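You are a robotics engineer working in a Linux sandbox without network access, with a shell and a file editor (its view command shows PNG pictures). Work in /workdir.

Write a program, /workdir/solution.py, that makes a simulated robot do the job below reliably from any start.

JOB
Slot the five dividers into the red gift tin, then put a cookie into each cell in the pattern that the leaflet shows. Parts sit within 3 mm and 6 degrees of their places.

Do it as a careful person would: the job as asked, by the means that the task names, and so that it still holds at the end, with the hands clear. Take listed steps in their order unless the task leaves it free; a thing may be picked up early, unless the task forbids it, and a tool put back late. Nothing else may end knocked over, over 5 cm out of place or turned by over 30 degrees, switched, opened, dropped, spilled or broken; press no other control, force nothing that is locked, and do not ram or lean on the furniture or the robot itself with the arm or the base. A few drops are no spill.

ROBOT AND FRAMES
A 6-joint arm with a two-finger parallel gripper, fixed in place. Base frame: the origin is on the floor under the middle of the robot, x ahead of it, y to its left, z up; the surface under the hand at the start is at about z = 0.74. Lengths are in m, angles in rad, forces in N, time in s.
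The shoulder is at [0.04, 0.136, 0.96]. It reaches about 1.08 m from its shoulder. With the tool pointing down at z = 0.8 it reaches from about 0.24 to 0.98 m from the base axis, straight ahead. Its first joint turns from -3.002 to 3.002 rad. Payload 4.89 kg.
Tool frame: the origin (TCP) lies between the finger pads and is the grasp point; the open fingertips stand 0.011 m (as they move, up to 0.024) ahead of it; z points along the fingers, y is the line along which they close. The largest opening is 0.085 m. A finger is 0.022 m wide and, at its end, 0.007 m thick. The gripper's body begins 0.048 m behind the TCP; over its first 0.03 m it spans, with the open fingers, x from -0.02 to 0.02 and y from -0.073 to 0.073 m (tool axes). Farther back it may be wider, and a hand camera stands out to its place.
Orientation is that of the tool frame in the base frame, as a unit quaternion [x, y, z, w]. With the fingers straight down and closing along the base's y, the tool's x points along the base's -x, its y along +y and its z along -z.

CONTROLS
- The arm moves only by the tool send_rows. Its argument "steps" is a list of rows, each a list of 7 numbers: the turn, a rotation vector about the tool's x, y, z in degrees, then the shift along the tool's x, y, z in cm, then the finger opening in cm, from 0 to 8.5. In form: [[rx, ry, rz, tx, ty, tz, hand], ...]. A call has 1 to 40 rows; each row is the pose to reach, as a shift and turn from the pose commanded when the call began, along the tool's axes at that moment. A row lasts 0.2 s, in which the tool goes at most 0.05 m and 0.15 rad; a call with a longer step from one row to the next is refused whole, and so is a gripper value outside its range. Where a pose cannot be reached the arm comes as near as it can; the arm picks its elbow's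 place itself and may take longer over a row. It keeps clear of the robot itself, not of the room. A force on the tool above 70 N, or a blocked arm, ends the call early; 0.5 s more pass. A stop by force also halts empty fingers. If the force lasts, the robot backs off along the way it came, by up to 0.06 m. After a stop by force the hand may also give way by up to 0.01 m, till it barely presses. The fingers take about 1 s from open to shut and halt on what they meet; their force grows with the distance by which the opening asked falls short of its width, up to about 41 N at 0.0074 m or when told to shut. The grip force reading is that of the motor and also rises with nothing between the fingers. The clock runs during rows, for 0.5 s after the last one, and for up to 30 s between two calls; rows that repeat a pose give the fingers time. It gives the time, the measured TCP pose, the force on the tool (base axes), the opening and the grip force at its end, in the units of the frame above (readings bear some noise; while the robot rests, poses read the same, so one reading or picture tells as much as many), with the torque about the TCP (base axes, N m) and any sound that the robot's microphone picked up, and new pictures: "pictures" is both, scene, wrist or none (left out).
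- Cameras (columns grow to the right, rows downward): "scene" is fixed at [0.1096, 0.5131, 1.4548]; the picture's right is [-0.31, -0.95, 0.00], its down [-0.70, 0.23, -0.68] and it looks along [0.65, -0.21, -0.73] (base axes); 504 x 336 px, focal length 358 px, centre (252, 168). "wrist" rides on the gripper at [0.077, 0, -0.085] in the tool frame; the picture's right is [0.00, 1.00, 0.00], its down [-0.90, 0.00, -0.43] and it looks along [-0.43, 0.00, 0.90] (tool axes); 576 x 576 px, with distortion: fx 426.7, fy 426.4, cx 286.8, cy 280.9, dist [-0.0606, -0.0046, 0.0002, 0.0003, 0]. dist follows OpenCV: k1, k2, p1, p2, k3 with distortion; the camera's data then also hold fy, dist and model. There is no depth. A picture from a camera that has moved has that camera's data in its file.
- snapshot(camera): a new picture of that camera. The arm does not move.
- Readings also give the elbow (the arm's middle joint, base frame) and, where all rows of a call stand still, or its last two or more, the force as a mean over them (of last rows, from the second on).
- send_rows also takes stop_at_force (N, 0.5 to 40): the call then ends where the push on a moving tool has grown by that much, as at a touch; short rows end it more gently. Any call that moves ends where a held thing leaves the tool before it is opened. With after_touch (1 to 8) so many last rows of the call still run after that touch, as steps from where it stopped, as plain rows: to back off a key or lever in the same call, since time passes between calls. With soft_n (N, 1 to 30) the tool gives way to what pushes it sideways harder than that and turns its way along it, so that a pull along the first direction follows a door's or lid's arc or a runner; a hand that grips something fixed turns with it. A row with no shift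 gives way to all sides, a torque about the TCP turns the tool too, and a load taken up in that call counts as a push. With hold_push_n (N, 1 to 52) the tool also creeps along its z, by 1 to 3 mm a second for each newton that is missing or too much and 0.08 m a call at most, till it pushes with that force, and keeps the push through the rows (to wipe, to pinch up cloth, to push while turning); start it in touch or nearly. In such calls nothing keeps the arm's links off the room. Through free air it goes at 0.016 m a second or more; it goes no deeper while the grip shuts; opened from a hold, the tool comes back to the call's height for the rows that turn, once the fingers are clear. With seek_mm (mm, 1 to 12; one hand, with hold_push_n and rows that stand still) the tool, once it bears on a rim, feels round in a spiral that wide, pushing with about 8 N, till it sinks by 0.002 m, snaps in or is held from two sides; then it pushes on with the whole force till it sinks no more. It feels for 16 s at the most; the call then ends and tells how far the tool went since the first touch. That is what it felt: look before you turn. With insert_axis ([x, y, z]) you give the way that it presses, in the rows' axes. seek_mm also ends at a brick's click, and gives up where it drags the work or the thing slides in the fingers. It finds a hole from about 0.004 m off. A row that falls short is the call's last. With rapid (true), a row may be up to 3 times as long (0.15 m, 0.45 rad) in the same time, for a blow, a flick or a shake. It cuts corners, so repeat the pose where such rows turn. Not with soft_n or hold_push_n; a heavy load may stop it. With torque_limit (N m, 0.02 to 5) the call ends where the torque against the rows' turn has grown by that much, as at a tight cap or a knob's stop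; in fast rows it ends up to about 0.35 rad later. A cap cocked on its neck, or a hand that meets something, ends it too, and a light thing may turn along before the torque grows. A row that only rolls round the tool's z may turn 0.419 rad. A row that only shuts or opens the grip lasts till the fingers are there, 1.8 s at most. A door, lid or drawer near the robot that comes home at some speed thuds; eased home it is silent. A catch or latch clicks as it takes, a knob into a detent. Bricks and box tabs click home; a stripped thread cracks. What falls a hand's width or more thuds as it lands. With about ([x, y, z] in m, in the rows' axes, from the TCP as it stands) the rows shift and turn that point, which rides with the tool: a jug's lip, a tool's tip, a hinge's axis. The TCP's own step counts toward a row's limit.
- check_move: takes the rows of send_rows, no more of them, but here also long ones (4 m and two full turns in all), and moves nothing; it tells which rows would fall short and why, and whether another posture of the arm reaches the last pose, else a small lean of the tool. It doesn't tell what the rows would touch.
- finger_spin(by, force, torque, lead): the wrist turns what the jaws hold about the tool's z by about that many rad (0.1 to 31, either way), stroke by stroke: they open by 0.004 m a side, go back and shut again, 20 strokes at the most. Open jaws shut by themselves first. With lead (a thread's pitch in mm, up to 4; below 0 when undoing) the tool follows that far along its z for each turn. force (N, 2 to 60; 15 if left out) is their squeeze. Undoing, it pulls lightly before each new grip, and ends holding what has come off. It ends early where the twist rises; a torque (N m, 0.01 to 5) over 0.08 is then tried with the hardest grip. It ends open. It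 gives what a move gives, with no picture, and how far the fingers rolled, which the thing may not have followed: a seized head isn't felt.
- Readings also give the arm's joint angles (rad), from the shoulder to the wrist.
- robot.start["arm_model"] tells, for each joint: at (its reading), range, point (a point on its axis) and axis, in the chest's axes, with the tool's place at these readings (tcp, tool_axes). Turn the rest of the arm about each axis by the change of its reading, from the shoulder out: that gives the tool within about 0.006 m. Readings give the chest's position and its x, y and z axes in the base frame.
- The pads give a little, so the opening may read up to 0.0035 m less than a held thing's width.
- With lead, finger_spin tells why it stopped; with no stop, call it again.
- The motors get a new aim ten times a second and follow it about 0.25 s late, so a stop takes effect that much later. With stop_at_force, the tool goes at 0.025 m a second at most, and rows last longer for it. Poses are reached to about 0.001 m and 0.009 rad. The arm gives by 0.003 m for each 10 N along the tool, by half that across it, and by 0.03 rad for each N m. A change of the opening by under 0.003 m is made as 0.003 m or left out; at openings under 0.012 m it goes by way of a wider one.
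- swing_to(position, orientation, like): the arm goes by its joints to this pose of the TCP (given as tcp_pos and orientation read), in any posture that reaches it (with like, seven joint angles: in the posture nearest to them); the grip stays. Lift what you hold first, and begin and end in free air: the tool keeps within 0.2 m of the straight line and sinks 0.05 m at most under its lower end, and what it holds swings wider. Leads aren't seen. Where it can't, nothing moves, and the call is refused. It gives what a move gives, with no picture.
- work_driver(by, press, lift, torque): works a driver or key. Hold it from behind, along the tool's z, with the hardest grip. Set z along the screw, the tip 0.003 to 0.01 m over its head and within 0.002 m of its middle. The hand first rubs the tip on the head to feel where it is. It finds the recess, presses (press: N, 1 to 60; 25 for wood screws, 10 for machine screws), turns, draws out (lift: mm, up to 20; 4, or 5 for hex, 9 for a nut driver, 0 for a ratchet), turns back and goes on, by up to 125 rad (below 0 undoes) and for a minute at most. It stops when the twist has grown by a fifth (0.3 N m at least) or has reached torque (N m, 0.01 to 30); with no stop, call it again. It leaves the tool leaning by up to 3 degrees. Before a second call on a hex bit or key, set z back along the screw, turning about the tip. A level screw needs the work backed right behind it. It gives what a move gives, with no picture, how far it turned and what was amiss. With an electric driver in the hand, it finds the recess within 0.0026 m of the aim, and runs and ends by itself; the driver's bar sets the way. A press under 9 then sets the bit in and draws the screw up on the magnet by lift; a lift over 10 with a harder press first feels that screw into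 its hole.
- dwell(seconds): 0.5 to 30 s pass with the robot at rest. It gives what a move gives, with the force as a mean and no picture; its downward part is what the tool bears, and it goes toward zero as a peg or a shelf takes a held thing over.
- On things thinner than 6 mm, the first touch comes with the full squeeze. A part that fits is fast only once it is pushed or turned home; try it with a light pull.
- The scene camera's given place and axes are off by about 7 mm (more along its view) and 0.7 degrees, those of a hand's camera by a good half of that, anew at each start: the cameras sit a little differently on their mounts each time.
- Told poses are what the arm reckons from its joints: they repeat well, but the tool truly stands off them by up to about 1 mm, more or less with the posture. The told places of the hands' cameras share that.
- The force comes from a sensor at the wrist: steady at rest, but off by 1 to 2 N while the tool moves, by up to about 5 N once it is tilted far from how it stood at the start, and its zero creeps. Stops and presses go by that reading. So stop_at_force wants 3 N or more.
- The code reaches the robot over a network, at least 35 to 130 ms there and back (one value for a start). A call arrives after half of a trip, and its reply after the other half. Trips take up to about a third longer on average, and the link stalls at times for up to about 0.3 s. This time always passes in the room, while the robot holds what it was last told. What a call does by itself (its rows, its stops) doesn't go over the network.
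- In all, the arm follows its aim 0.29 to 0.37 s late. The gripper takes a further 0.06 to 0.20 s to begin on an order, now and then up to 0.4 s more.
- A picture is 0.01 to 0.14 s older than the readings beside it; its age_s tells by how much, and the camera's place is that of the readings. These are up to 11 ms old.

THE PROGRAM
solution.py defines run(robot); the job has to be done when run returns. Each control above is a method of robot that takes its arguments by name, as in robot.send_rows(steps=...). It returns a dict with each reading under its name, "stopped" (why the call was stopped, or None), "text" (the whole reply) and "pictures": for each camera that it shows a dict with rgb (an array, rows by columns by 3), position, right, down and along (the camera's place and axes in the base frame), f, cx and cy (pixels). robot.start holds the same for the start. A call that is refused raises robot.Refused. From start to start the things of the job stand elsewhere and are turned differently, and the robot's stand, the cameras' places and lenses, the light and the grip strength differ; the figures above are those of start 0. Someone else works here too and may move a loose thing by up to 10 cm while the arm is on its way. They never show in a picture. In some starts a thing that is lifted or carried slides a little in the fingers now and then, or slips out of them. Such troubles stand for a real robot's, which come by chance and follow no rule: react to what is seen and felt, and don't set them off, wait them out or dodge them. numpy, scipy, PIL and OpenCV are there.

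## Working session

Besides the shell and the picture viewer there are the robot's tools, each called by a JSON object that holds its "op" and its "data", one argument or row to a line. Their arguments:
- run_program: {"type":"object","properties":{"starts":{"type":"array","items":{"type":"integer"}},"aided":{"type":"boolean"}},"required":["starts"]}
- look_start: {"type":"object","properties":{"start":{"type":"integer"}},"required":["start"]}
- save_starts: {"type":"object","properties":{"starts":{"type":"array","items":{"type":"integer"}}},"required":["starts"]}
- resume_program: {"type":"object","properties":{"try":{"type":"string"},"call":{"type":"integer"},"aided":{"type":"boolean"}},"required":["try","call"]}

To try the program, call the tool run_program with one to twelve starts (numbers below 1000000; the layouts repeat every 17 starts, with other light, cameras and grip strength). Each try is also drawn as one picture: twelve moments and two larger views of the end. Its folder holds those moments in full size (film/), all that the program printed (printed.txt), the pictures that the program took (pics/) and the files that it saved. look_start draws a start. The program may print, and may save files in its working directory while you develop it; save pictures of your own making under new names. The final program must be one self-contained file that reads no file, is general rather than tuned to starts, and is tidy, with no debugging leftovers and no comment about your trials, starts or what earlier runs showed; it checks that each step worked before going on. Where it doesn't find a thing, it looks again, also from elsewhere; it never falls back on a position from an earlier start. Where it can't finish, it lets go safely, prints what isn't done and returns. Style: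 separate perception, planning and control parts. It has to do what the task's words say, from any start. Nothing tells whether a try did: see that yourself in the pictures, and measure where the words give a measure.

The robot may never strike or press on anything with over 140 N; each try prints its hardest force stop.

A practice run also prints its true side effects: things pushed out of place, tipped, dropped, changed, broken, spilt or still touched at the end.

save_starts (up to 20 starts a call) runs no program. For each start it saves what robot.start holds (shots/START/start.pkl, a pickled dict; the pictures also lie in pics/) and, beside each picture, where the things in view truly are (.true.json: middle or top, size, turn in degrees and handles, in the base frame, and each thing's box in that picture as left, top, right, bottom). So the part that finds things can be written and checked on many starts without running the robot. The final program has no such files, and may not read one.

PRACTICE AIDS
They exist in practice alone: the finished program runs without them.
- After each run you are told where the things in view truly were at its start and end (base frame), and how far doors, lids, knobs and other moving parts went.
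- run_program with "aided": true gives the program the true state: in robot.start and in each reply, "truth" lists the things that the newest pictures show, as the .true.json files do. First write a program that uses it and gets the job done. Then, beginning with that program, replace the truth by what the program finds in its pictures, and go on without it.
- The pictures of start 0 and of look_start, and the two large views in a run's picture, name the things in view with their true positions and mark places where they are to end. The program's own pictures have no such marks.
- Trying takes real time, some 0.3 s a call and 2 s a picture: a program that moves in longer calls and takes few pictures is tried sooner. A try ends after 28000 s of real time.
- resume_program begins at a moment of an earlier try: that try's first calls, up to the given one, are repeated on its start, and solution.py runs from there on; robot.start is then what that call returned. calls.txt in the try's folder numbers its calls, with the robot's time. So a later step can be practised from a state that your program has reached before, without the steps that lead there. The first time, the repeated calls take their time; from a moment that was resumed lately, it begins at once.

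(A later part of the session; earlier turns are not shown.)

```bash
cd /workdir && cat src/c_plan.py
```

```text
# ======================================================================================
# Planning
# ======================================================================================

FINGER_HALF_WIDTH = 0.011
DIVIDER_OPEN, DIVIDER_FREE = 0.020, 0.014
COOKIE_OPEN, COOKIE_SHUT, COOKIE_FREE = 0.042, 0.027, 0.036   # shut just enough: cookies are brittle
LOW_SIDE = 0.004                 # leaning fingers meet a cookie this far toward their lower corner
TRAVEL_Z = TABLE_Z + 0.10        # the TCP's least height on its way from one thing to another
LEANS = np.radians([0, 5, -5, 9, -9, 14, -14, 20, -20, 26, -26, 32])
HEADINGS = np.radians(np.arange(0, 360, 15))
QUARTERS = np.radians([0, 90, 180, 270])
# Outer points of the camera, the gripper's body and the wrist, in the tool's axes.
HAND = np.array([(0.10, 0.03, -0.085), (0.10, -0.03, -0.085),
                 *product((-0.03, 0.03), (-0.075, 0.075), [-0.05]),
                 *product((-0.06, 0.06), (-0.06, 0.06), [-0.2])])


class Space:
    """Where the tool may go: within the arm's reach, and clear of the leaflet."""

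    def __init__(self, start):
        model = start["arm_model"]
        point, axis = np.array(model["point"]), np.array(model["axis"])
        self.shoulder = at_height(point[0], 0.0) + start["chest position"]
        self.side = (point[5] - point[0]) @ axis[1]
        self.wrist = abs((point[6] - point[5]) @ axis[5])
        self.hand = (model["tcp"] - point[5]) @ axis[6]
        links = [point[3] - point[1], point[4] - point[3]]
        self.length = sum(np.linalg.norm(np.cross(link, axis[1])) for link in links)
        self.roll_limit = model["range"][6][1]
        self.leaflet = None
        self.travel_z = TRAVEL_Z

    def azimuth(self, pose):
        """The direction of the arm's plane at this pose."""
        x, y, _ = pose.p - self.hand * pose.R[:, 2] - self.shoulder
        return np.arctan2(y, x) - np.arcsin(min(1.0, self.side / np.hypot(x, y)))

    def roll(self, pose):
        """The heading from the arm's plane, 0 to 2 pi: the last joint can't pass these ends."""
        return (pose.heading - self.azimuth(pose)) % (2 * np.pi)

    def swing(self, a, b):
        """The change of heading from a to b, the way round that the last joint allows."""
        return self.roll(b) - self.roll(a) + self.azimuth(b) - self.azimuth(a)

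    def spare(self, pose):
        """How much farther the arm could stretch, and how much farther its last joint could turn."""
        x, _, z = pose.R.T
        normal = unit(self.azimuth(pose) + np.pi / 2)
        outward = np.cross(z, normal)
        outward /= np.linalg.norm(outward)
        forearm_end = pose.p - self.hand * z - self.wrist * outward - self.side * normal
        return (self.length - np.linalg.norm(forearm_end - self.shoulder),
                self.roll_limit - np.arccos(np.clip(-x @ outward, -1, 1)))

    def clearance(self, pose):
        """The distance from the hand to the leaflet's sheet, which leans away from the reader."""
        if self.leaflet is None:
            return np.inf
        points = pose.p + HAND @ pose.R.T
        u, v = self.leaflet.local(points)
        before = (points[:, 2] - PANEL_Z) * np.sin(LEAFLET_LEAN) - v * np.cos(LEAFLET_LEAN)
        beside = np.maximum(u - 0.09, -0.39 - u)
        return np.hypot(before.clip(0), beside.clip(0)).min()

    def allows(self, *poses, margin=0.008):
        return all(stretch > margin and twist > 15 * margin and self.clearance(pose) > 0.025 + margin
                   for pose in poses for stretch, twist in [self.spare(pose)])

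    def line(self, a, b, step):
        """Poses from a to b, at most a step and a row's turn apart."""
        swing, lean, cant = self.swing(a, b), b.lean - a.lean, b.cant - a.cant
        count = np.ceil(max(np.linalg.norm(b.p - a.p) / step, np.hypot(abs(swing) + abs(cant), lean) / 0.13, 1))
        return [Pose(a.p + t * (b.p - a.p), a.heading + t * swing, a.lean + t * lean, a.cant + t * cant)
                for t in np.arange(1, count + 1) / count]

    def drawn_in(self, pose):
        """The pose, drawn toward the robot as far as its reach and the leaflet require."""
        inward = -at_height(pose.p, 0) / apart(pose.p, 0)
        for _ in range(60):
            if self.spare(pose)[0] > 0.003 and self.clearance(pose) > 0.025:
                break
            pose = pose.shifted(0.003 * inward)
        return pose

    def over(self, pose):
        return pose if pose.p[2] > self.travel_z - 0.002 else pose.raised(self.travel_z - pose.p[2])

    def route(self, *poses):
        """Poses within reach that lead from the first of these through the others."""
        return [self.drawn_in(pose) for a, b in zip(poses, poses[1:]) if a is not b for pose in self.line(a, b, 0.033)]


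@dataclass(frozen=True)
class Hold:
    """How the fingers hold a part: their lean, and where their tips are from the part's own point."""
    lean: float
    along: float
    above: float
    tips: float          # how far the tips stand ahead of the TCP

    def pose(self, point, heading):
        above = self.above + FINGER_HALF_WIDTH * abs(np.sin(self.lean))
        pose = Pose(point + self.along * unit(heading) + above * UP, heading, self.lean)
        return pose.shifted(-self.tips * pose.R[:, 2])

    def on(self, edge, heading):
        """The pose on a divider with this top edge, the way round that is nearest to the heading."""
        return self.pose(edge.p, heading + wrap(edge.angle - heading, np.pi))


def slot_of(divider, rack):
    """Where the divider's top edge is in the rack."""
    return Place(at_height(rack.at(divider.in_rack), RACK_Z), rack.angle + np.pi / 2)


def seat_of(divider, tin):
    """Where the divider's top edge belongs."""
    return Place(at_height(tin.at(divider.in_tin), GRID_Z), tin.angle + divider.turn)


def cell_of(index, tin):
    return Place(at_height(tin.at(*CELLS[index]), FLOOR_Z), tin.angle)


def over_cell(index, tin):
    """Where a cookie's foot is when the fingertips that hold it stand just above the dividers."""
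    return at_height(cell_of(index, tin).p, GRID_Z - 0.001)


def surroundings(tin, rack, moving, left):
    """The blocks that have gold on them and the plain ones, while one of the dividers left is on its way."""
    rim = Place(at_height(tin.p, RIM_Z + BEAD), tin.angle)
    walls = [Block.under(rim.moved(0, 0, side * np.pi / 2).moved(RIM[side % 2] - BEAD, 0, 0),
                         2 * BEAD, RIM[1 - side % 2] + BEAD, rim.p[2] - TABLE_Z) for side in range(4)]
    dividers = [Block.of(divider, slot_of(divider, rack) if divider in left else seat_of(divider, tin))
                for divider in DIVIDERS if divider is not moving]
    floor = Block.under(Place(at_height(tin.p, FLOOR_Z), tin.angle), *RIM, FLOOR_Z - TABLE_Z)
    return walls + dividers, [floor, Block.under(Place(at_height(rack.p, TABLE_Z + RACK[2]), rack.angle), *RACK)]


UPRIGHT, ON_END, FLAT, LAID_DOWN = range(4)


def stages_to(slot, divider):
    """The ways of leaving a fallen divider at the rack, the last stage first.

    Held by its faces, it goes upright into its slot. Held by its edges, it is stood on its end there, so that its
    faces are free; if need be, it is first put flat on the rack. One that is upside down is laid down there."""
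    aside, top = slot.moved(0, 0.006 if divider.length == SHORT else 0.0, 0), TABLE_Z + RACK[2] + 0.005
    stages = {UPRIGHT: (slot, (0, 0, 0), SLOT_Z), ON_END: (slot, (0, 90, 0), SLOT_Z),
              FLAT: (aside, (90, 0, 0), top), LAID_DOWN: (aside, (145, 0, 0), top)}
    return {stage: [Block.of(divider, place.moved(0, 0, way)).turned(side * np.radians(degrees)).resting_on(z)
                    for way, side in product((0, np.pi), (-1, 1))] for stage, (place, degrees, z) in stages.items()}


def stood_in(slot, plate):
    """The divider as it stands in this slot, whichever way up; None if it isn't about there."""
    upright = turn(slot.angle * UP)
    square = np.round(upright.T @ plate.R)
    stood = replace(plate, p=slot.at(slot.local(plate.p)[0]), R=upright @ square).resting_on(SLOT_Z)
    near = np.linalg.norm(stood.p - plate.p) < 0.004 + 0.2 * (stood.p[2] - SLOT_Z) and apart(stood.p, slot.p) < 0.03
    return stood if near and square[1, 1] and np.linalg.norm(stood.R - plate.R) < 0.25 else None


@dataclass(frozen=True, eq=False)
class Pinch:
    """A grip on a divider that lies anyhow, by its faces or by its long edges: the tool in the divider's axes."""
    p: np.ndarray
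    R: np.ndarray
    width: float
    depth: float         # how far the fingertips reach over it

    @property
    def opening(self):
        return max(DIVIDER_OPEN, self.width + 0.010)

    @classmethod
    def all_on(cls, divider):
        along, through, up = np.eye(3)
        places = [sign * u for sign in (-1, 1) for u in (0.01, 0.03, 0.05, 0.08) if u < divider.length / 2]
        for closing, width, inward, size, tips, depths in (
                (through, DIVIDER_THICKNESS, up, DIVIDER_HEIGHT, 0.024, (0.014, 0.008)),
                (up, DIVIDER_HEIGHT, through, DIVIDER_THICKNESS, 0.022, (0.008, 0.0025))):
            for u, depth, slant, side, way in product(places, depths, np.radians(np.arange(-45, 46, 15)), (-1, 1), (-1, 1)):
                y, z = way * closing, side * inward * np.cos(slant) + along * np.sin(slant)
                x = np.cross(y, z)
                corner = u * along + side * (depth - size / 2) * inward
                middle = corner - FINGER_HALF_WIDTH * np.sign(side * x @ inward) * x
                yield cls(middle - tips * z, np.column_stack([x, y, z]), width, depth)

    def on(self, plate):
        return Pose.of(plate.p + plate.R @ self.p, plate.R @ self.R)

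    def clears_table(self, pose):
        tips = pose.p[2] + 0.022 * pose.R[2, 2] - abs(pose.R[2, :2]) @ (FINGER_HALF_WIDTH, self.opening / 2 + 0.007)
        return tips > TABLE_Z and (pose.p + HAND @ pose.R.T)[:, 2].min() > TABLE_Z + 0.03

    def clears(self, pose, points, held):
        """Whether the hand is clear of these points, and all but its fingers clear of the held points too."""
        gap = self.opening / 2
        fingers = [((-0.011, 0.0, -0.02), (0.011, gap + 0.007, 0.023)), ((-0.007, 0.0, -0.02), (0.007, gap + 0.013, 0.017))]
        body = [((-0.02, 0.0, -0.08), (0.02, gap + 0.04, -0.02)), ((0.0, 0.0, -0.12), (0.10, 0.03, -0.06))]
        for boxes, things in ((body, held), (fingers + body, points)):
            local = (things - pose.p) @ pose.R
            local[:, 1] = abs(local[:, 1])
            if any(np.maximum(low - local, local - high).max(1).min() < 0.0005 for low, high in boxes):
                return False
        return True


class Planner:
    """Chooses poses to look from, to grip and to let go."""

    def __init__(self, space, camera):
        self.space, self.camera = space, camera

    def strain(self, pose):
        """A cost for leaning, for coming near the leaflet and for turning the last joint far."""
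        return (4 * abs(pose.lean) + 10 * max(0.0, 0.07 - self.space.clearance(pose))
                + 0.05 * abs(self.space.roll(pose) - np.pi))

    def look_down(self, target, distance, heading, lean=0.0, keep=0.2, sights=(5, 13, 21), slant=0.0):
        """A pose, close to the heading, whose camera sees the target from overhead or at this slant."""
        options = []
        for turned, leaned, sight in product(np.radians(np.arange(-180, 180, 20)), LEANS, np.radians(sights)):
            pose = Pose(target, heading + turned, leaned)
            pose = pose.shifted(-pose.R @ (self.camera.mount + distance * np.array([-np.sin(sight), 0, np.cos(sight)])))
            cost = abs(sight - leaned - slant) + keep * abs(turned) + 0.5 * abs(leaned - lean)
            options.append((cost, pose.raised(max(0.0, self.space.travel_z - 0.01 - pose.p[2]))))
        for _, pose in sorted(options, key=lambda option: option[0]):
            if self.space.allows(pose):
                return pose
        raise Setback("there is no place to look from")

    def poses_round(self, target, farther=0.0, slant=0.0):
        """Poses that see the target from several sides and distances, and in several parts of the picture."""
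        outward = self.space.azimuth(Pose(target, 0.0))
        return [self.look_down(Place(target, outward + roll).at(0, aside), distance + farther, outward + roll,
                               keep=1.5, sights=(18, 26, 34), slant=slant)
                for roll, distance, aside in ((5.3, 0.22, 0.05), (4.2, 0.18, -0.04), (3.1, 0.28, 0.0),
                                              (2.1, 0.18, 0.04), (1.0, 0.22, -0.05))]

    def vantage(self, near, gap, serves):
        """The pose nearest to this one, turned alike, whose camera serves the purpose."""
        shifts = np.array(list(product(np.arange(-6, 5) * 0.02, np.arange(-3, 4) * 0.02, np.arange(8) * 0.02)))
        for u, v, up in shifts[np.argsort(np.linalg.norm(shifts * (1, 1.5, 1), axis=1))]:
            pose = near.shifted(u * unit(near.heading) + v * unit(near.heading + np.pi / 2) + up * UP)
            if serves(self.camera.at(pose.p, pose.R, gap)) and self.space.allows(pose):
                return pose
        raise Setback("there is no place to look from")

    def look_at_tin(self, near, tin):
        points, sides = rim_points(tin)
        return self.vantage(near, 0.0, lambda camera: fixes_tin(sides[camera.shows(points, 30)], 1.6))

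    def look_at_divider(self, near, gap, edge, length):
        ends = edge.at(np.array([-1, 1]) * (length / 2 + 0.014))
        return self.vantage(near, gap, lambda camera: camera.shows(ends, 5).all())

    def move_divider(self, divider, edge, tin):
        """The hold, and the poses in the rack and in the tin. A short one is held beside the crossing."""
        seat, options = seat_of(divider, tin), []
        offsets = (0.0,) if divider.length == LONG else (-0.02, 0.02)
        for lean, along, first, second in product(LEANS, offsets, (0, np.pi), (0, np.pi)):
            hold = Hold(lean, along, -0.014, 0.024)
            take, put = hold.pose(edge.p, edge.angle + first), hold.pose(seat.p, seat.angle + second)
            if self.space.allows(take, take.raised(0.06), put, put.raised(0.06)):
                cost = self.strain(take) + self.strain(put) + 0.1 * abs(self.space.swing(take, put)) + 10 * along
                options.append((cost, hold, take, put))
        if not options:
            raise Setback(f"the {divider.name} can't be brought to its place")
        return min(options, key=lambda option: option[0])[1:]

    def pinches_on(self, plate, pinches, points):
        """Those of the pinches for which there is reach and room, on a divider that lies like this."""
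        held = plate.points(0.005)
        poses = {pinch: pinch.on(plate).raised(0.0015) for pinch in pinches if plate.R[2] @ pinch.R[:, 2] < -0.55}
        return {pinch for pinch, pose in poses.items() if pinch.clears_table(pose)
                and self.space.allows(pose, pose.backed(0.05), pose.raised(0.04)) and pinch.clears(pose, points, held)}

    def regrip(self, divider, plate, slot, blocks, tried):
        """A pinch on a loose divider, and how to leave it a stage nearer to standing in its slot; or None."""
        pinches, points = list(Pinch.all_on(divider)), np.vstack([block.points(0.003) for block in blocks])
        here, onward, options = self.pinches_on(plate, pinches, points), set(pinches), []
        for stage, targets in stages_to(slot, divider).items():
            grips = [(target, self.pinches_on(target, pinches, points)) for target in targets]
            grips = [(target, there) for target, there in grips if there & onward or stage == LAID_DOWN]
            onward = set().union(*(there for _, there in grips))
            for (target, there), pinch in product(grips, pinches):
                if pinch in here and pinch in there:
                    take, put = pinch.on(plate), pinch.on(target)
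                    again = sum(np.linalg.norm(take.p - pose.p) < 0.01 for pose in tried)
                    unsure = stage == ON_END and pinch.width > DIVIDER_THICKNESS and abs(plate.R[2, 1]) < 0.999
                    awkward = take.R[2, 2] + put.R[2, 2] + 10 * abs(pinch.p[0]) - 50 * pinch.depth
                    options.append((4 * stage + 6 * unsure + 3 * again + awkward, (pinch, target)))
        return min(options, key=lambda option: option[0], default=(0, None))[1]

    @staticmethod
    def way_out(plate, blocks):
        """The short shift that takes a divider farthest from what stands round it."""
        points, higher = plate.points(0.005), [block for block in blocks if block.p[2] + block.half[2] > plate.p[2]]
        return max(ring([0.02], 16)[:, 0], key=lambda shift: min(
            (block.distance(points + shift).min() for block in higher), default=0))

    def finger_room(self, cookie, heading, others, tin):
        """How far the open fingers round this cookie stay from other cookies and from the tin."""
        fingers = Place(cookie.p, heading).at(np.array([[-0.012], [0.0], [0.012]]), np.array([-0.034, -0.021, 0.021, 0.034]))
        u, v = tin.local(fingers)
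        return min([np.maximum(abs(u) - RIM[0], abs(v) - RIM[1]).min() - BEAD] + [
            np.linalg.norm(fingers - other.p, axis=-1).min() - COOKIE_RADIUS for other in others])

    def move_cookie(self, cookie, others, index, tin, tried):
        """The hold, and the poses at the cookie and over its cell. Poses that were tried in vain are avoided."""
        points, _ = rim_points(tin)
        take_costs = [100 * max(0.0, 0.008 - self.finger_room(cookie, heading, others, tin)) + sum(
            2 * np.cos(heading - pose.heading) ** 2 for pose in tried if apart(pose.p, cookie.p) < 0.02)
            for heading in HEADINGS]
        options = []
        for lean in LEANS:
            if options and min(option[0] for option in options) < 8 * abs(lean):
                break
            hold = Hold(lean, LOW_SIDE * np.sign(lean), 0.003, 0.022)
            takes = [(cost + self.strain(take), take) for heading, cost in zip(HEADINGS, take_costs)
                     for take in [hold.pose(cookie.p, heading)] if self.space.allows(take, take.raised(0.07))]
            for heading in tin.angle + QUARTERS:
                put = hold.pose(over_cell(index, tin), heading)
                if self.space.allows(put, put.raised(0.04)):
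                    rim_in_view = self.camera.at(put.p, put.R, 0.0).shows(points).sum()
                    cost = self.strain(put) + 0.4 * max(0.0, 1 - rim_in_view / 70)
                    options += [(cost + more + 0.1 * abs(self.space.swing(take, put)), hold, take, put)
                                for more, take in takes]
        if not options:
            raise Setback(f"the {cookie.kind.name} can't be brought to its cell")
        return min(options, key=lambda option: option[0])[1:]

    def touch(self, top, near):
        """The pose at which the shut fingers touch a thing at this place, square to its direction."""
        poses = [Hold(lean, LOW_SIDE * np.sign(lean), 0.0, 0.024).pose(top.p, heading)
                 for lean, heading in product(LEANS, top.angle + QUARTERS)]
        poses = [pose for pose in poses if self.space.allows(pose, pose.raised(0.02), margin=0.004)]
        if not poses:
            raise Setback("a part can't be reached where it lies")
        return min(poses, key=lambda pose: self.strain(pose) + 0.1 * abs(self.space.swing(near, pose)))
```

```bash
cd /workdir && cat src/d_act.py
```

```text
# ======================================================================================
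# Control: the arm
# ======================================================================================

class Arm:
    """Moves the tool through poses in the base frame, keeping track of the pose last commanded."""

    def __init__(self, robot, space):
        self.robot, self.space = robot, space
        self.read(robot.start)
        self.aim_p, self.aim_R = self.p, self.R
        self.readings = 1            # how many readings the commanded pose has been checked against
        self.opening = 0.085

    def read(self, reply):
        self.reply = reply
        self.p = np.array(reply["tcp_pos"])
        self.R = Rotation.from_quat(reply["orientation"]).as_matrix()

    @property
    def pose(self):
        return Pose.of(self.aim_p, self.aim_R)

    def send(self, path, **options):
        """One call through these poses. Gives the reason why it was stopped, if it was."""
        rows = [[*np.degrees(turn_of(self.aim_R.T @ pose.R)), *(100 * self.aim_R.T @ (pose.p - self.aim_p)),
                 100 * self.opening] for pose in path]
        before, end = self.pose, path[-1]
        self.read(self.robot.send_rows(steps=np.array(rows).tolist(), **options))
        if self.reply["stopped"]:
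            passed = [pose for a, b in zip([before] + path, path) for pose in self.space.line(a, b, 0.0005)]
            end = min(passed, key=lambda pose: np.linalg.norm(pose.p - self.p) + 0.05 * np.linalg.norm(pose.R - self.R))
            self.readings = 0
        miss_p, miss_R = self.p - end.p, turn_of(self.R @ end.R.T)
        if "stop_at_force" in options:
            gain = 0.0
        else:
            astray = np.linalg.norm(miss_p) > 0.003 or np.linalg.norm(miss_R) > 0.03
            self.readings = 1 if astray else min(self.readings + 1, 5)
            gain = 1 / self.readings
        self.aim_p, self.aim_R = end.p + gain * miss_p, turn(gain * miss_R) @ end.R
        return self.reply["stopped"]

    def move(self, *goals, step=0.036, opening=None, pictures=None):
        """Go through the goals in free air and come to rest."""
        self.opening = self.opening if opening is None else opening
        path = [self.pose]
        for goal in goals:
            path += self.space.line(path[-1], goal, step)
        path = path[1:] + path[-1:]
        while path:
            part, path = path[:38], path[38:]
            if self.send(part, **({"pictures": pictures} if pictures and not path else {})):
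                raise Setback(self.reply["stopped"])
            if np.linalg.norm(self.p - part[-1].p) > 0.008:
                raise Setback("the arm fell short of its aim")

    def travel(self, goal, **options):
        """Go up, across and down to the goal."""
        start, over = self.pose, self.space.over
        self.move(*self.space.route(start, over(start), over(goal), goal)[:-1], goal, **options)

    def rise(self):
        start = self.pose
        self.move(*self.space.route(start, self.space.over(start)), step=0.012)

    def feel(self, goal, force, step=0.005):
        """Go slowly toward the goal, till the push grows by this force. Gives the height left to go."""
        self.send(self.space.line(self.pose, goal, step), stop_at_force=force)
        return self.p[2] - goal.p[2]

    def grip(self, opening):
        """Move the fingers alone. Gives the opening that they reach."""
        self.opening = opening
        self.read(self.robot.send_rows(steps=[[0, 0, 0, 0, 0, 0, 100 * opening]] * 3))
        return self.reply["opening"]


# ======================================================================================
# Control: the job
# ======================================================================================

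TRIES = 5
CENTRED, TOLERANCE = 0.0015, 0.003    # how near its place a part is brought, and how near it has to be


@dataclass(frozen=True, eq=False)
class Load:
    """What the fingers hold."""
    taken: Pose
    width: float         # the least opening that shows it is there
    free: float          # an opening that frees it
    push: float          # the force with which it is set down


class Job:
    def __init__(self, robot):
        self.robot = robot
        self.space = Space(robot.start)
        self.camera = HandCamera(robot.start)
        self.plan = Planner(self.space, self.camera)
        self.arm = Arm(robot, self.space)
        self.load, self.released_at = None, self.arm.p
        self.pattern = self.tin = self.rack = self.tray = None
        self.cookies, self.tried = [], []
        self.dividers_left, self.cells_left = list(DIVIDERS), list(range(len(CELLS)))

    # ---------------------------------------------------------------- looking

    def view(self):
        """The wrist picture of the last move."""
        reply = self.arm.reply
        return View(self.camera.of(reply, 0.0 if self.load else reply["opening"]))

    def look(self, pose, **options):
        self.arm.travel(pose, pictures="wrist", **options)
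        return self.view()

    def scene(self):
        return View(Camera.told(self.robot.snapshot(camera="scene")["pictures"]["scene"]))

    def overviews(self):
        """Pictures of the whole table: the fixed camera's, then more as the arm moves aside."""
        scene = self.scene()
        yield scene
        for turned in (0.0, 0.35, -0.35, 0.8, -0.8):
            bearing = np.arctan2(scene.middle[1], scene.middle[0]) + turned
            yield self.look(Pose(at_height(0.6 * unit(bearing), TABLE_Z + 0.33), bearing + np.pi))
            yield self.scene()

    def search(self, find, name):
        for view in self.overviews():
            found = find(view)
            if found is not None:
                return found
        raise Setback(f"the {name} was not found")

    def survey(self):
        leaflet = self.search(find_leaflet, "leaflet's pattern")
        self.pattern, self.space.leaflet = leaflet.pattern, leaflet.place
        self.rack = self.search(find_rack, "rack")
        self.tray = self.search(find_tray, "tray of cookies")

    def calibrate(self):
        """Find the tin, and from it how the hand's camera sits."""
        tin = self.search(find_tin, "tin")
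        replies = []
        for pose in self.plan.poses_round(tin.p):
            self.arm.travel(pose, opening=0.085, pictures="wrist")
            replies.append(self.arm.reply)
        closer = (find_tin(View(self.camera.of(reply, 0.085)), tin.p, 0.25) for reply in replies[2:])
        self.tin = self.camera.calibrate(replies, next(filter(None, closer), tin))
        if self.tin is None:
            raise Setback("the pictures of the tin don't agree")

    def locate_rack(self):
        view = self.look(self.plan.look_down(self.rack.p, 0.28, self.rack.angle + np.pi / 2), opening=0.085)
        rack = find_rack(view, self.rack.p, 0.22)
        if rack is None or apart(rack.p, self.rack.p) > 0.05:
            self.rack = self.search(find_rack, "rack")
            raise Setback("the rack was not where it had been seen")
        self.rack = rack

    def track_tin(self, view):
        """Update the tin's place from this picture. Tells if the rim is there, and if that fixes it fully."""
        tin, fixed = fit_tin(view, self.tin)
        self.tin = tin or self.tin
        return tin is not None, fixed

    def sight_tin(self, near):
        """Measure the tin afresh from close to the pose that near() gives; seek it if it has gone."""
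        for attempt in range(TRIES):
            view = self.look(self.plan.look_at_tin(near().raised(0.02 * (attempt % 2)), self.tin))
            if self.track_tin(view)[1]:
                return
            if attempt % 2 == 0:
                tin = self.search(lambda view: find_tin(view, self.tin.p, 0.3), "tin")
                view = self.look(self.plan.look_down(tin.p, 0.27, self.arm.pose.heading, keep=0.05))
                tin = find_tin(view, tin.p, 0.25) or tin
                self.tin = Place(tin.p, self.tin.angle + wrap(tin.angle - self.tin.angle, np.pi))
                self.track_tin(view)
        raise Setback("the tin's rim was not made out")

    def approach_tin(self, goal, hover):
        """Bring the tool to goal(), a pose that depends on the tin's place, and see that the tin has stayed."""
        for _ in range(TRIES):
            self.sight_tin(lambda: goal().raised(hover))
            aim = goal()
            if not self.space.allows(aim, margin=0.003):
                break
            self.arm.travel(aim.raised(0.012))
            self.arm.move(aim, step=0.006, pictures="wrist")
            if self.track_tin(self.view())[0] and apart(goal().p, aim.p) < 0.0015:
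                return
        raise Setback("the tin was not where the hand could meet it")

    # ---------------------------------------------------------------- holding

    def holds(self):
        return self.load is not None and self.arm.reply["opening"] > self.load.width

    def take(self, load, shut, name):
        self.load = load
        self.arm.grip(shut)
        if not self.holds():
            raise Setback(f"the fingers missed the {name}")

    def release(self):
        self.arm.grip(self.load.free)
        self.load, self.released_at = None, self.arm.p

    def let_go(self):
        """Put back what the fingers hold, and rise."""
        if self.holds():
            self.arm.rise()
            self.arm.travel(self.load.taken.raised(0.035))
            self.arm.feel(self.load.taken.raised(-0.002), self.load.push, step=0.003)
        if self.load:
            self.release()
        self.arm.rise()

    def drag(self, top, shift):
        """Press lightly on a part's top with shut fingers, and slide it."""
        pose = self.plan.touch(top, self.arm.pose)
        self.arm.travel(pose.raised(max(0.02, GRID_Z + 0.005 - top.p[2])), opening=0.0)
        if self.arm.feel(pose.raised(-0.008), 3, step=0.002) < 0.010:
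            pressed = self.arm.pose.raised(-0.001)
            self.arm.feel(pressed, 8)
            self.arm.feel(pressed.shifted(shift), 8, step=0.001)
        self.arm.rise()

    def persist(self, step, *arguments, mend=None):
        """Do a step; again if need be, after mending what went wrong. False if it would not work."""
        for attempt in range(TRIES):
            try:
                if attempt or self.load:
                    self.let_go()
                if attempt and mend and not self.persist(mend, *arguments):
                    break
                step(*arguments)
                return True
            except Setback as setback:
                print("Setback:", setback)
        return False

    # ---------------------------------------------------------------- dividers

    def sight_divider(self, divider):
        """Measure the divider in the rack from above, and choose how to move it."""
        self.space.travel_z = TRAVEL_Z
        edge = slot_of(divider, self.rack)
        hold, take, put = self.plan.move_divider(divider, edge, self.tin)
        for attempt in range(3):
            near = hold.on(edge, take.heading).raised(0.05 + 0.015 * attempt)
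            view = self.look(self.plan.look_at_divider(near, DIVIDER_OPEN, edge, divider.length), opening=DIVIDER_OPEN)
            guess, found = edge, fit_divider(view, edge, divider.length)
            edge = found or edge
            if found and abs(guess.local(found.p)[1]) < 0.003:
                self.rack = edge.moved(0, divider.in_rack, -np.pi / 2)
                return hold, hold.on(edge, take.heading), put
        raise Setback(f"the {divider.name} was not seen in the rack")

    def grip_divider(self, divider, pose, taken):
        self.arm.travel(pose.raised(0.022), opening=DIVIDER_OPEN)
        if self.arm.feel(pose, 8) > 0.003:
            raise Setback(f"the fingers met something at the {divider.name}")
        self.take(Load(taken, 0.0013, DIVIDER_FREE, 10), 0.0, divider.name)

    def in_line(self, divider, near):
        """Whether the divider is seen standing in its slots."""
        for height in (0.0, 0.03, 0.06):
            view = self.look(self.space.drawn_in(near.raised(height)), opening=DIVIDER_OPEN)
            self.track_tin(view)
            seat = seat_of(divider, self.tin)
            edge = fit_top_edge(view, seat, divider.length)
            if edge and abs(seat.local(edge.at(np.array([-0.5, 0.5]) * divider.length))[1]).max() < TOLERANCE:
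                return True
        return False

    def press_home(self, pose):
        """Press on a divider's top edge with shut fingers. Gives how high it still stands."""
        self.arm.rise()
        self.arm.move(pose.raised(0.018), opening=0.0)
        return self.arm.feel(pose.raised(-0.008), 12) - 0.008

    def slot_in(self, divider):
        hold, take, put = self.sight_divider(divider)
        self.grip_divider(divider, take, take)
        self.arm.move(take.raised(0.03), step=0.01)

        def seated(hold=hold):
            return hold.on(seat_of(divider, self.tin), put.heading)

        self.approach_tin(lambda: seated().raised(0.042), 0.02)
        high = self.arm.feel(seated().raised(-0.01), 10) - 0.01
        if high > 0.007 or not self.holds():
            raise Setback(f"the {divider.name} stuck {1000 * high:.0f} mm short of its seat")
        self.release()
        if abs(high) > 0.0015:
            high = self.press_home(seated(replace(hold, along=0.0, above=0.0)))
        if high > TOLERANCE or not self.in_line(divider, seated().raised(0.06)):
            self.grip_divider(divider, seated().raised(max(high, 0.0)), take)
            raise Setback(f"the {divider.name} did not go home")
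        self.dividers_left.remove(divider)

    # ---------------------------------------------------------------- a divider that has fallen

    def sight_loose(self, divider):
        """Find the divider, however it lies. Gives it, and the blocks round it."""
        for around in (self.released_at, self.rack.p, self.tin.p, (self.rack.p + self.tin.p) / 2):
            poses = self.plan.poses_round(at_height(around, RIM_Z), farther=0.04, slant=0.55)
            views = [self.look(pose, opening=0.085) for pose in poses]
            for view in views:
                self.track_tin(view)
            golden, plain = surroundings(self.tin, self.rack, divider, self.dividers_left)
            plate = find_divider(views, divider, around, golden, plain)
            if plate:
                return plate, golden + plain
        raise Setback(f"the {divider.name} was not found")

    def pinch_up(self, divider, pinch, take):
        self.tried.append(take)
        sway = 0.15 * max(0.0, take.p[2] - GRID_Z)      # of a divider that stands on its end
        self.arm.travel(take.backed(0.05), opening=pinch.opening + 2 * sway)
        if self.arm.feel(take, 4) > 0.003:
            raise Setback(f"the fingers met something at the {divider.name}")
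        if pinch.depth < DIVIDER_THICKNESS:
            self.arm.feel(take.raised(-0.003), 3, step=0.001)
            self.arm.move(self.arm.pose.raised(0.001))
        self.take(Load(take, 0.4 * pinch.width, pinch.opening, 4), pinch.width - 0.003, divider.name)
        if abs(self.arm.reply["opening"] - pinch.width) > 0.004:
            self.release()
            raise Setback(f"the {divider.name} lay askew in the fingers")
        self.arm.move(take.raised(0.04), step=0.01)

    def feel_into_slot(self, divider, put):
        """Lower the divider here and there across its slot till it is down, and leave it."""
        self.arm.travel(put.raised(SLOT_DEPTH + 0.015))
        for shift in sorted(np.arange(-6, 7) * 0.0006, key=abs):
            aim = put.shifted(shift * unit(self.rack.angle))
            self.arm.move(aim.raised(SLOT_DEPTH + 0.005), step=0.006)
            high = self.arm.feel(aim.raised(-0.011), 3, step=0.003) - 0.011
            print("%.1f" % (1000 * high), end=" ")
            if high < -0.010:
                break
            if high < SLOT_DEPTH / 2:
                self.release()
                self.arm.rise()
                return
            self.arm.move(aim.raised(SLOT_DEPTH + 0.005), step=0.006)
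        raise Setback(f"the {divider.name} would not go into the rack")

    def retrieve(self, divider):
        """See that the divider stands in the rack, and bring it back there if it doesn't."""
        self.space.travel_z = TABLE_Z + divider.length + 0.07
        slot, stood = slot_of(divider, self.rack), None
        for _ in range(TRIES):
            if stood is None:
                plate, blocks = self.sight_loose(divider)
                stood = stood_in(slot, plate)
                print(np.round(plate.p * 1000, 1), np.round(plate.R[2], 2), stood is not None)
            if stood and stood.R[2, 2] > 0.5 and apart(stood.p, slot.p) < 0.008:
                return
            plate = stood or plate
            pinch, target = self.plan.regrip(divider, plate, slot, blocks, self.tried) or (None, None)
            if pinch:
                print("pinch", pinch.width, pinch.depth, *(np.degrees([x.heading, x.lean, x.cant]).round() for x in (pinch.on(plate), pinch.on(target))))
                self.pinch_up(divider, pinch, pinch.on(plate))
                self.feel_into_slot(divider, pinch.on(target))
                stood = stood_in(slot, target)
            elif abs(plate.R[2, 1]) > 0.5:
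                print("drag")
                top = Place(plate.p + 0.002 * UP, np.arctan2(plate.R[1, 0], plate.R[0, 0]))
                self.drag(top, self.plan.way_out(plate, blocks))
            else:
                break
        raise Setback(f"the {divider.name} is not back in the rack")

    # ---------------------------------------------------------------- cookies

    def note_cookies(self, view, around, half):
        """Replace what is known of the cookies in this picture by what it shows."""
        seen = [cookie for cookie in find_cookies(view, around, half) if self.may_lie_at(cookie.p)]
        self.cookies = seen + [cookie for cookie in self.cookies if not (
            any(apart(cookie.p, other.p) < 0.025 for other in seen)
            or apart(cookie.p, around) < half - 0.03 and view.camera.shows(cookie.p + ring([0.03], 8)).all())]

    def may_lie_at(self, point):
        """Whether a loose cookie can be at this point: not in the tin, nor printed on the leaflet."""
        u, v = self.tin.local(point)
        right, back = self.space.leaflet.local(point)
        return (abs(u) > RIM[0] or abs(v) > RIM[1]) and not (-0.39 < right < 0.09 and back > -0.02)

    def known(self, kind):
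        return [cookie for cookie in self.cookies if cookie.kind is kind]

    def seek_cookies(self, kind, around):
        """Look from higher up, then over the whole table, till a cookie of this kind is seen."""
        for centre in (around, self.tray):
            if not self.known(kind):
                view = self.look(self.plan.look_down(centre, 0.33, self.arm.pose.heading, sights=(18, 26)), opening=0.085)
                self.note_cookies(view, centre, 0.25)
        if not self.known(kind):
            self.cookies += self.search(lambda view: [
                cookie for cookie in find_cookies(view, self.tray, 0.45, 0.95, 0.2)
                if cookie.kind is kind and self.may_lie_at(cookie.p)] or None, kind.name)

    def choose_cookie(self, index):
        """Of the cookies of the right kind, the one that is as far out among them as the cell among its like."""
        kind, cell = self.pattern[index], cell_of(index, self.tin)
        nearer = sum(apart(cell_of(other, self.tin).p, 0) < apart(cell.p, 0)
                     for other in self.cells_left if self.pattern[other] is kind)
        cookies = sorted(self.known(kind), key=lambda cookie: apart(cookie.p, 0))
        return cookies[min(nearer, len(cookies) - 1)]

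    def sight_cookie(self, index):
        """Measure a cookie for this cell from close above, and choose how to move it."""
        kind, around = self.pattern[index], self.tray

        def moves(cookie):
            others = [other for other in self.cookies if other is not cookie]
            return self.plan.move_cookie(cookie, others, index, self.tin, self.tried)

        for _ in range(TRIES):
            self.seek_cookies(kind, around)
            guess = self.choose_cookie(index)
            around, (_, take, _) = guess.p, moves(guess)
            pose = self.plan.look_down(around + kind.waist * UP, 0.17, take.heading, take.lean)
            self.note_cookies(self.look(pose, opening=COOKIE_OPEN), around, 0.15)
            for cookie in self.known(kind):
                if cookie is not guess and apart(cookie.p, around) < 0.015:
                    return cookie, *moves(cookie)
            self.cookies = [cookie for cookie in self.cookies if cookie is not guess]
        raise Setback(f"no {kind.name} was seen from close by")

    def grip_cookie(self, cookie, take):
        name, again = cookie.kind.name, any(apart(pose.p, take.p) < 0.015 for pose in self.tried)
        self.tried.append(take)
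        if not lies_still(self.look(take.raised(0.028)), cookie) and not again:
            raise Setback(f"the {name} is no longer where it was seen")
        if self.arm.feel(take, 5) > 0.002:
            raise Setback(f"the fingers met something at the {name}")
        self.cookies.remove(cookie)
        self.take(Load(take, COOKIE_SHUT + 0.0007, COOKIE_FREE, 4), COOKIE_SHUT, name)

    def sight_cell(self, index):
        """The cookie in this cell, measured from as near overhead as can be; None if it isn't seen."""
        kind = self.pattern[index]
        for distance, turned in ((0.17, 0.0), (0.21, 0.8), (0.25, -0.8)):
            now, target = self.arm.pose, cell_of(index, self.tin).p + kind.waist * UP
            view = self.look(self.plan.look_down(target, distance, now.heading + turned, now.lean))
            if self.track_tin(view)[1]:
                cookie = cookie_in_cell(view, cell_of(index, self.tin), kind)
                if cookie:
                    return cookie
        return None

    def fill(self, index):
        cookie, hold, take, put = self.sight_cookie(index)
        self.grip_cookie(cookie, take)
        self.arm.move(take.raised(0.02), step=0.01)
        self.approach_tin(lambda: hold.pose(over_cell(index, self.tin), put.heading), 0.04)
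        if not self.holds():
            raise Setback(f"the {cookie.kind.name} has left the fingers")
        self.release()

    def centre(self, index):
        """See that the cookie has landed in its cell, and bring it to the middle."""
        for allowed in (CENTRED, CENTRED, 1.5 * CENTRED, 1.5 * CENTRED, np.inf):
            cookie, cell = self.sight_cell(index), cell_of(index, self.tin)
            if cookie is None:
                raise Setback(f"the {self.pattern[index].name} is not seen in its cell")
            print(cookie.kind.name[:2], *np.round(1000 * np.array(cell.local(cookie.p)), 1), end="; ")
            if apart(cookie.p, cell.p) < allowed:
                break
            top = cell.p + 0.8 * (cookie.p - cell.p) + cookie.kind.height * UP
            self.drag(Place(top, cell.angle), cell.p - cookie.p)
        if apart(cookie.p, cell.p) < TOLERANCE:
            self.cells_left.remove(index)

    # ---------------------------------------------------------------- the whole

    def work(self):
        if not all(self.persist(step) for step in (self.survey, self.calibrate, self.locate_rack)):
            return
        if not all(self.persist(self.slot_in, divider, mend=self.retrieve) for divider in DIVIDERS):
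            return
        for index in range(len(CELLS)):
            if self.persist(self.fill, index):
                self.persist(self.centre, index)

    def withdraw(self):
        self.let_go()
        pose = self.arm.pose
        inward = -at_height(pose.p, 0) / apart(pose.p, 0)
        self.arm.travel(self.space.drawn_in(Pose(at_height(pose.p, TABLE_Z + 0.25) + 0.1 * inward, pose.heading)))

    def undone(self):
        return [divider.name for divider in self.dividers_left] + [f"cell {index + 1}" for index in self.cells_left]


def run(robot):
    job = Job(robot)
    for step in (job.work, job.withdraw):
        try:
            step()
        except (Setback, robot.Refused) as error:
            print("Stopped:", error)
    print("Not done: " + ", ".join(job.undone()) if job.undone() else "The dividers and the cookies are in place.")
```

```bash
cd /workdir && cat dev/ed.py dev/env.py dev/rec.py dev/score.py dev/events.py dev/calls.py dev/mkfall.sh; ls runs | tail -20
```

```text
def sub(f,a,b,n=1):
    s=open(f).read(); assert s.count(a)>=1,(f,a); assert n==0 or s.count(a)==n,(f,a,s.count(a)); open(f,'w').write(s.replace(a,b))
A,B,C,D=('/workdir/src/%s.py'%n for n in('a_base','b_see','c_plan','d_act'))
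import sys; sys.path.insert(0,'/workdir/dev')
from lg import *
exec(''.join(open(f'/workdir/src/{f}.py').read() for f in ('a_base','b_see','c_plan','d_act')))
def camof(L,e):
    hc=HandCamera(full(L[0][2])); hc.error=e[4]['err'].copy(); return hc
def viewof(L,e,gap=None):
    d=full(e[2]); return View(camof(L,e).of(d,(0.0 if e[4].get('load') else d['opening']) if gap is None else gap))
from score import track
def truecookie(T,p):
    c=min([t for t in T if 'cookie' in t['name'] or 'tart' in t['name']],key=lambda t:apart(np.array(t['centre']),p)); return c
def kindof(name): return [k for k in KINDS if k.name==name][0]
def crop(v,p,half=70,sc=2):
    x,y=v.camera.pixels(p); M=np.float32([[sc,0,sc*(half-x)],[0,sc,sc*(half-y)]])
    return cv2.warpAffine(v.camera.lens['rgb'],M,(2*half*sc,2*half*sc),flags=cv2.INTER_CUBIC)


import pickle as _pk, sys as _sys
class _Rec:
    def __init__(s,r):
        s._r=r; s.Refused=r.Refused; s.start=r.start; s.log=[('start',{},s._slim(r.start),'',{})]
    def _slim(s,d):
        e=dict(d); e.pop('text',None)
        if e.get('pictures'): e['pictures']={k:{a:b for a,b in v.items() if a!='rgb'} for k,v in e['pictures'].items()}
        return e
    def __getattr__(s,n):
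        f=getattr(s._r,n)
        def g(**k):
            fr=_sys._getframe(1); names=[]; job=None; path=None; around=None
            while fr and fr.f_code.co_name!='run':
                names.append(fr.f_code.co_name)
                if fr.f_code.co_name=='send': path=fr.f_locals['path']
                if fr.f_code.co_name=='sight_loose': around=fr.f_locals['around']
                if isinstance(fr.f_locals.get('self'),Job): job=fr.f_locals['self']
                fr=fr.f_back
            st={}
            if job:
                st=dict(rack=job.rack and (job.rack.p,job.rack.angle),around=around,err=job.camera.error.copy(),tin=job.tin and (job.tin.p,job.tin.angle),goal=path and (path[-1].p,path[-1].heading,path[-1].lean),
                        cookies=[(c.kind.name,c.p) for c in job.cookies],nd=len(job.dividers_left),cells=list(job.cells_left),load=job.load is not None)
            d=f(**k); s.log.append((n,k,s._slim(d),'/'.join(x for x in names[::-1] if x not in('work','persist','<genexpr>','send')),st)); return d
        return g
_run=run
def run(robot):
    r=_Rec(robot)
    try:
        _run(r)
        if 'truth' in robot.start: r.snapshot(camera='scene')
    finally: _pk.dump(r.log,open('log.pkl','wb'))
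"""usage: score.py RUNPREFIX... ; final errors of the parts from the truth logged in aided runs"""
import sys,glob,pickle,numpy as np
def track(L):
    """the true state of all things after each entry"""
    from scipy.optimize import linear_sum_assignment as lsa
    cur=[dict(t) for t in L[0][2]['truth']]; out=[]
    for e in L:
        T=e[2].get('truth') or []; cur=list(cur); tcp=e[2].get('tcp_pos')
        for n in {t['name'] for t in T}:
            new=[t for t in T if t['name']==n]; idx=[i for i,t in enumerate(cur) if t['name']==n]
            while len(idx)<len(new): cur.append(new[len(idx)]); idx.append(len(cur)-1)
            if len(new)==len(idx):
                for i,t in zip(idx,new): cur[i]=t
            else:
                C=np.array([[np.linalg.norm(np.subtract(t['centre'],cur[i]['centre'])) for i in idx] for t in new])
                C=np.where(C<0.004,C,1+0.1*C-0.5*np.array([cur[i]['centre'][2]>0.765 for i in idx]))
                for a,b in zip(*lsa(C)): cur[idx[b]]=new[a]
        out.append(cur)
    return out
def final(L): return track(L)[-1]
def score(run):
    L=pickle.load(open(run+'/log.pkl','rb')); T=final(L)
    tin=[t for t in T if t['name']=='gift tin'][0]; st=[e[4] for e in L if e[4] and e[4].get('tin')][-1]
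    a=np.radians(tin['yaw']); b=st['tin'][1]; d=(b-a+np.pi/2)%np.pi-np.pi/2
    a=b if abs(d)<np.radians(0.6) else b-d
    R=np.array([[np.cos(a),np.sin(a)],[-np.sin(a),np.cos(a)]]); c=np.array(tin['centre'][:2])
    t0=[t for t in L[0][2]['truth'] if t['name']=='gift tin'][0]
    dv=[];ck={}
    for t in T:
        u,v=R@(np.array(t['centre'][:2])-c)*1000; z=t['centre'][2]*1000
        if t['name']=='long divider': dv.append((np.hypot(u,v),z-759,t['tilt']))
        elif t['name']=='short divider': dv.append((np.hypot(min(abs(u-k) for k in(-66,-22,22,66)),v),z-759,t['tilt']))
        elif t['name']!='gift tin':
            col=int(np.clip(round(u/44),-2,2)); row=1 if v>0 else -1
            ck[(0 if row>0 else 5)+col+2 if abs(v)<47 and abs(u)<113 else 10+len(ck)]=(t['name'][:3],u-44*col,v-22.4*row,t['tilt'],t['foot_top_z'][0])
    dv=np.array(dv); errs=[np.hypot(x[1],x[2]) for x in ck.values()]
    pat=''.join(ck[i][0][:2] if i in ck else '__' for i in range(10))
    print(run[5:],'t',int(L[-2][2].get('time_s',0)),'tin %.0f'%(1000*np.linalg.norm(c-t0['centre'][:2])),'div %.1f dz %.0f tilt %.0f'%(dv[:,0].max(),abs(dv[:,1]).max(),dv[:,2].max()),'PAT OK' if pat=='snstchpapipipachstsn' else pat,
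          'ck',' '.join(('%.1f'%np.hypot(ck[i][1],ck[i][2]))+('*' if np.hypot(ck[i][1],ck[i][2])>3 else '')+('T%d'%ck[i][3] if ck[i][3]>3 else '') for i in sorted(ck)))
    return ck
if __name__=='__main__':
    for p in sys.argv[1:]:
        for run in sorted(glob.glob(f'runs/{p}*'),key=lambda r:int(r.split('start')[1])): score(run)
import sys,glob,pickle,numpy as np
from scipy.spatial.transform import Rotation as Rot
sys.path.insert(0,'/workdir/dev')
from score import track
for p in sys.argv[1:]:
  for run in sorted(glob.glob(f'runs/{p}*'),key=lambda r:int(r.split('start')[1])):
    L=pickle.load(open(run+'/log.pkl','rb')); ref=None; prevT=None; prevtcp=None
    for i,e in enumerate(L):
        d=e[2]
        if 'tcp_pos' not in d: continue
        p=np.array(d['tcp_pos']); R=Rot.from_quat(d['orientation']).as_matrix(); T=[t for t in d['truth'] if not any(n in t['name'] for n in('sheet','lid','insert','leaflet'))]
        if e[4].get('load') and 'release' not in e[3]:
            t=min([t for t in T if 'tin' not in t['name']] or [None],key=lambda t:t and np.linalg.norm(np.array(t['centre'])-p-0.02*R[:,2]))
            if t:
                rel=R.T@(np.array(t['centre'])-p)*1000
                if ref is None: ref=(rel,t['tilt'],t['name'])
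                elif t['name']==ref[2] and (np.linalg.norm(rel-ref[0])>2.2 or abs(t['tilt']-ref[1])>2): print(run[5:],i,'SLIDE',t['name'],e[3][-30:],(rel-ref[0]).round(1),'tilt',t['tilt']); ref=(rel,t['tilt'],t['name'])
        else: ref=None
        if prevT and not e[4].get('load'):
            for t in T:
                a=[x for x in prevT if x['name']==t['name']]; b=[x for x in T if x['name']==t['name']]
                if len(a)==len(b):
                    o=a[b.index(t)]; dd=np.linalg.norm(np.subtract(t['centre'],o['centre']))
                    if dd>0.006 and o['centre'][2]<0.765: print(run[5:],i,'MOVED',t['name'],e[3][-30:],'%.0f mm'%(1000*dd),'tcp before',(1000*(prevtcp-o['centre'])).round(0),'after',(1000*(p-o['centre'])).round(0))
        prevT,prevtcp=T,p
import sys,pickle,numpy as np
run=sys.argv[1]; a,b=int(sys.argv[2]),int(sys.argv[3])
L=pickle.load(open(f'runs/{run}/log.pkl','rb'))
for i,e in enumerate(L):
    if a<=i<=b:
        d=e[2]; g=e[4].get('goal') if e[4] else None
        print(i,e[3][-40:],'p',np.round(1000*np.array(d.get('tcp_pos',[0,0,0])),1),'goal',g and (np.round(1000*g[0],1),round(np.degrees(g[1])),round(np.degrees(g[2]))),'op %.1f'%(1000*d.get('opening',0)),'F',np.round(d.get('wrist_force',[0,0,0]),1),'n',len(e[1].get('steps',[])),(d.get('stopped') or '')[:60])
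cd /workdir; cat src/a_base.py src/b_see.py src/c_plan.py src/d_act.py > solution.py; echo "$1" >> solution.py; cat dev/fall.py dev/rec.py >> solution.py; python3 -m py_compile solution.py
028_start23
029_start19
029_start25
029_start28
029_start31
030_start2
031_start2
031_start4
032_start2
032_start4
033_start2
033_start4
034_start2
034_start4
035_start13
035_start4
035_start8
036_start11
036_start13
036_start16
```

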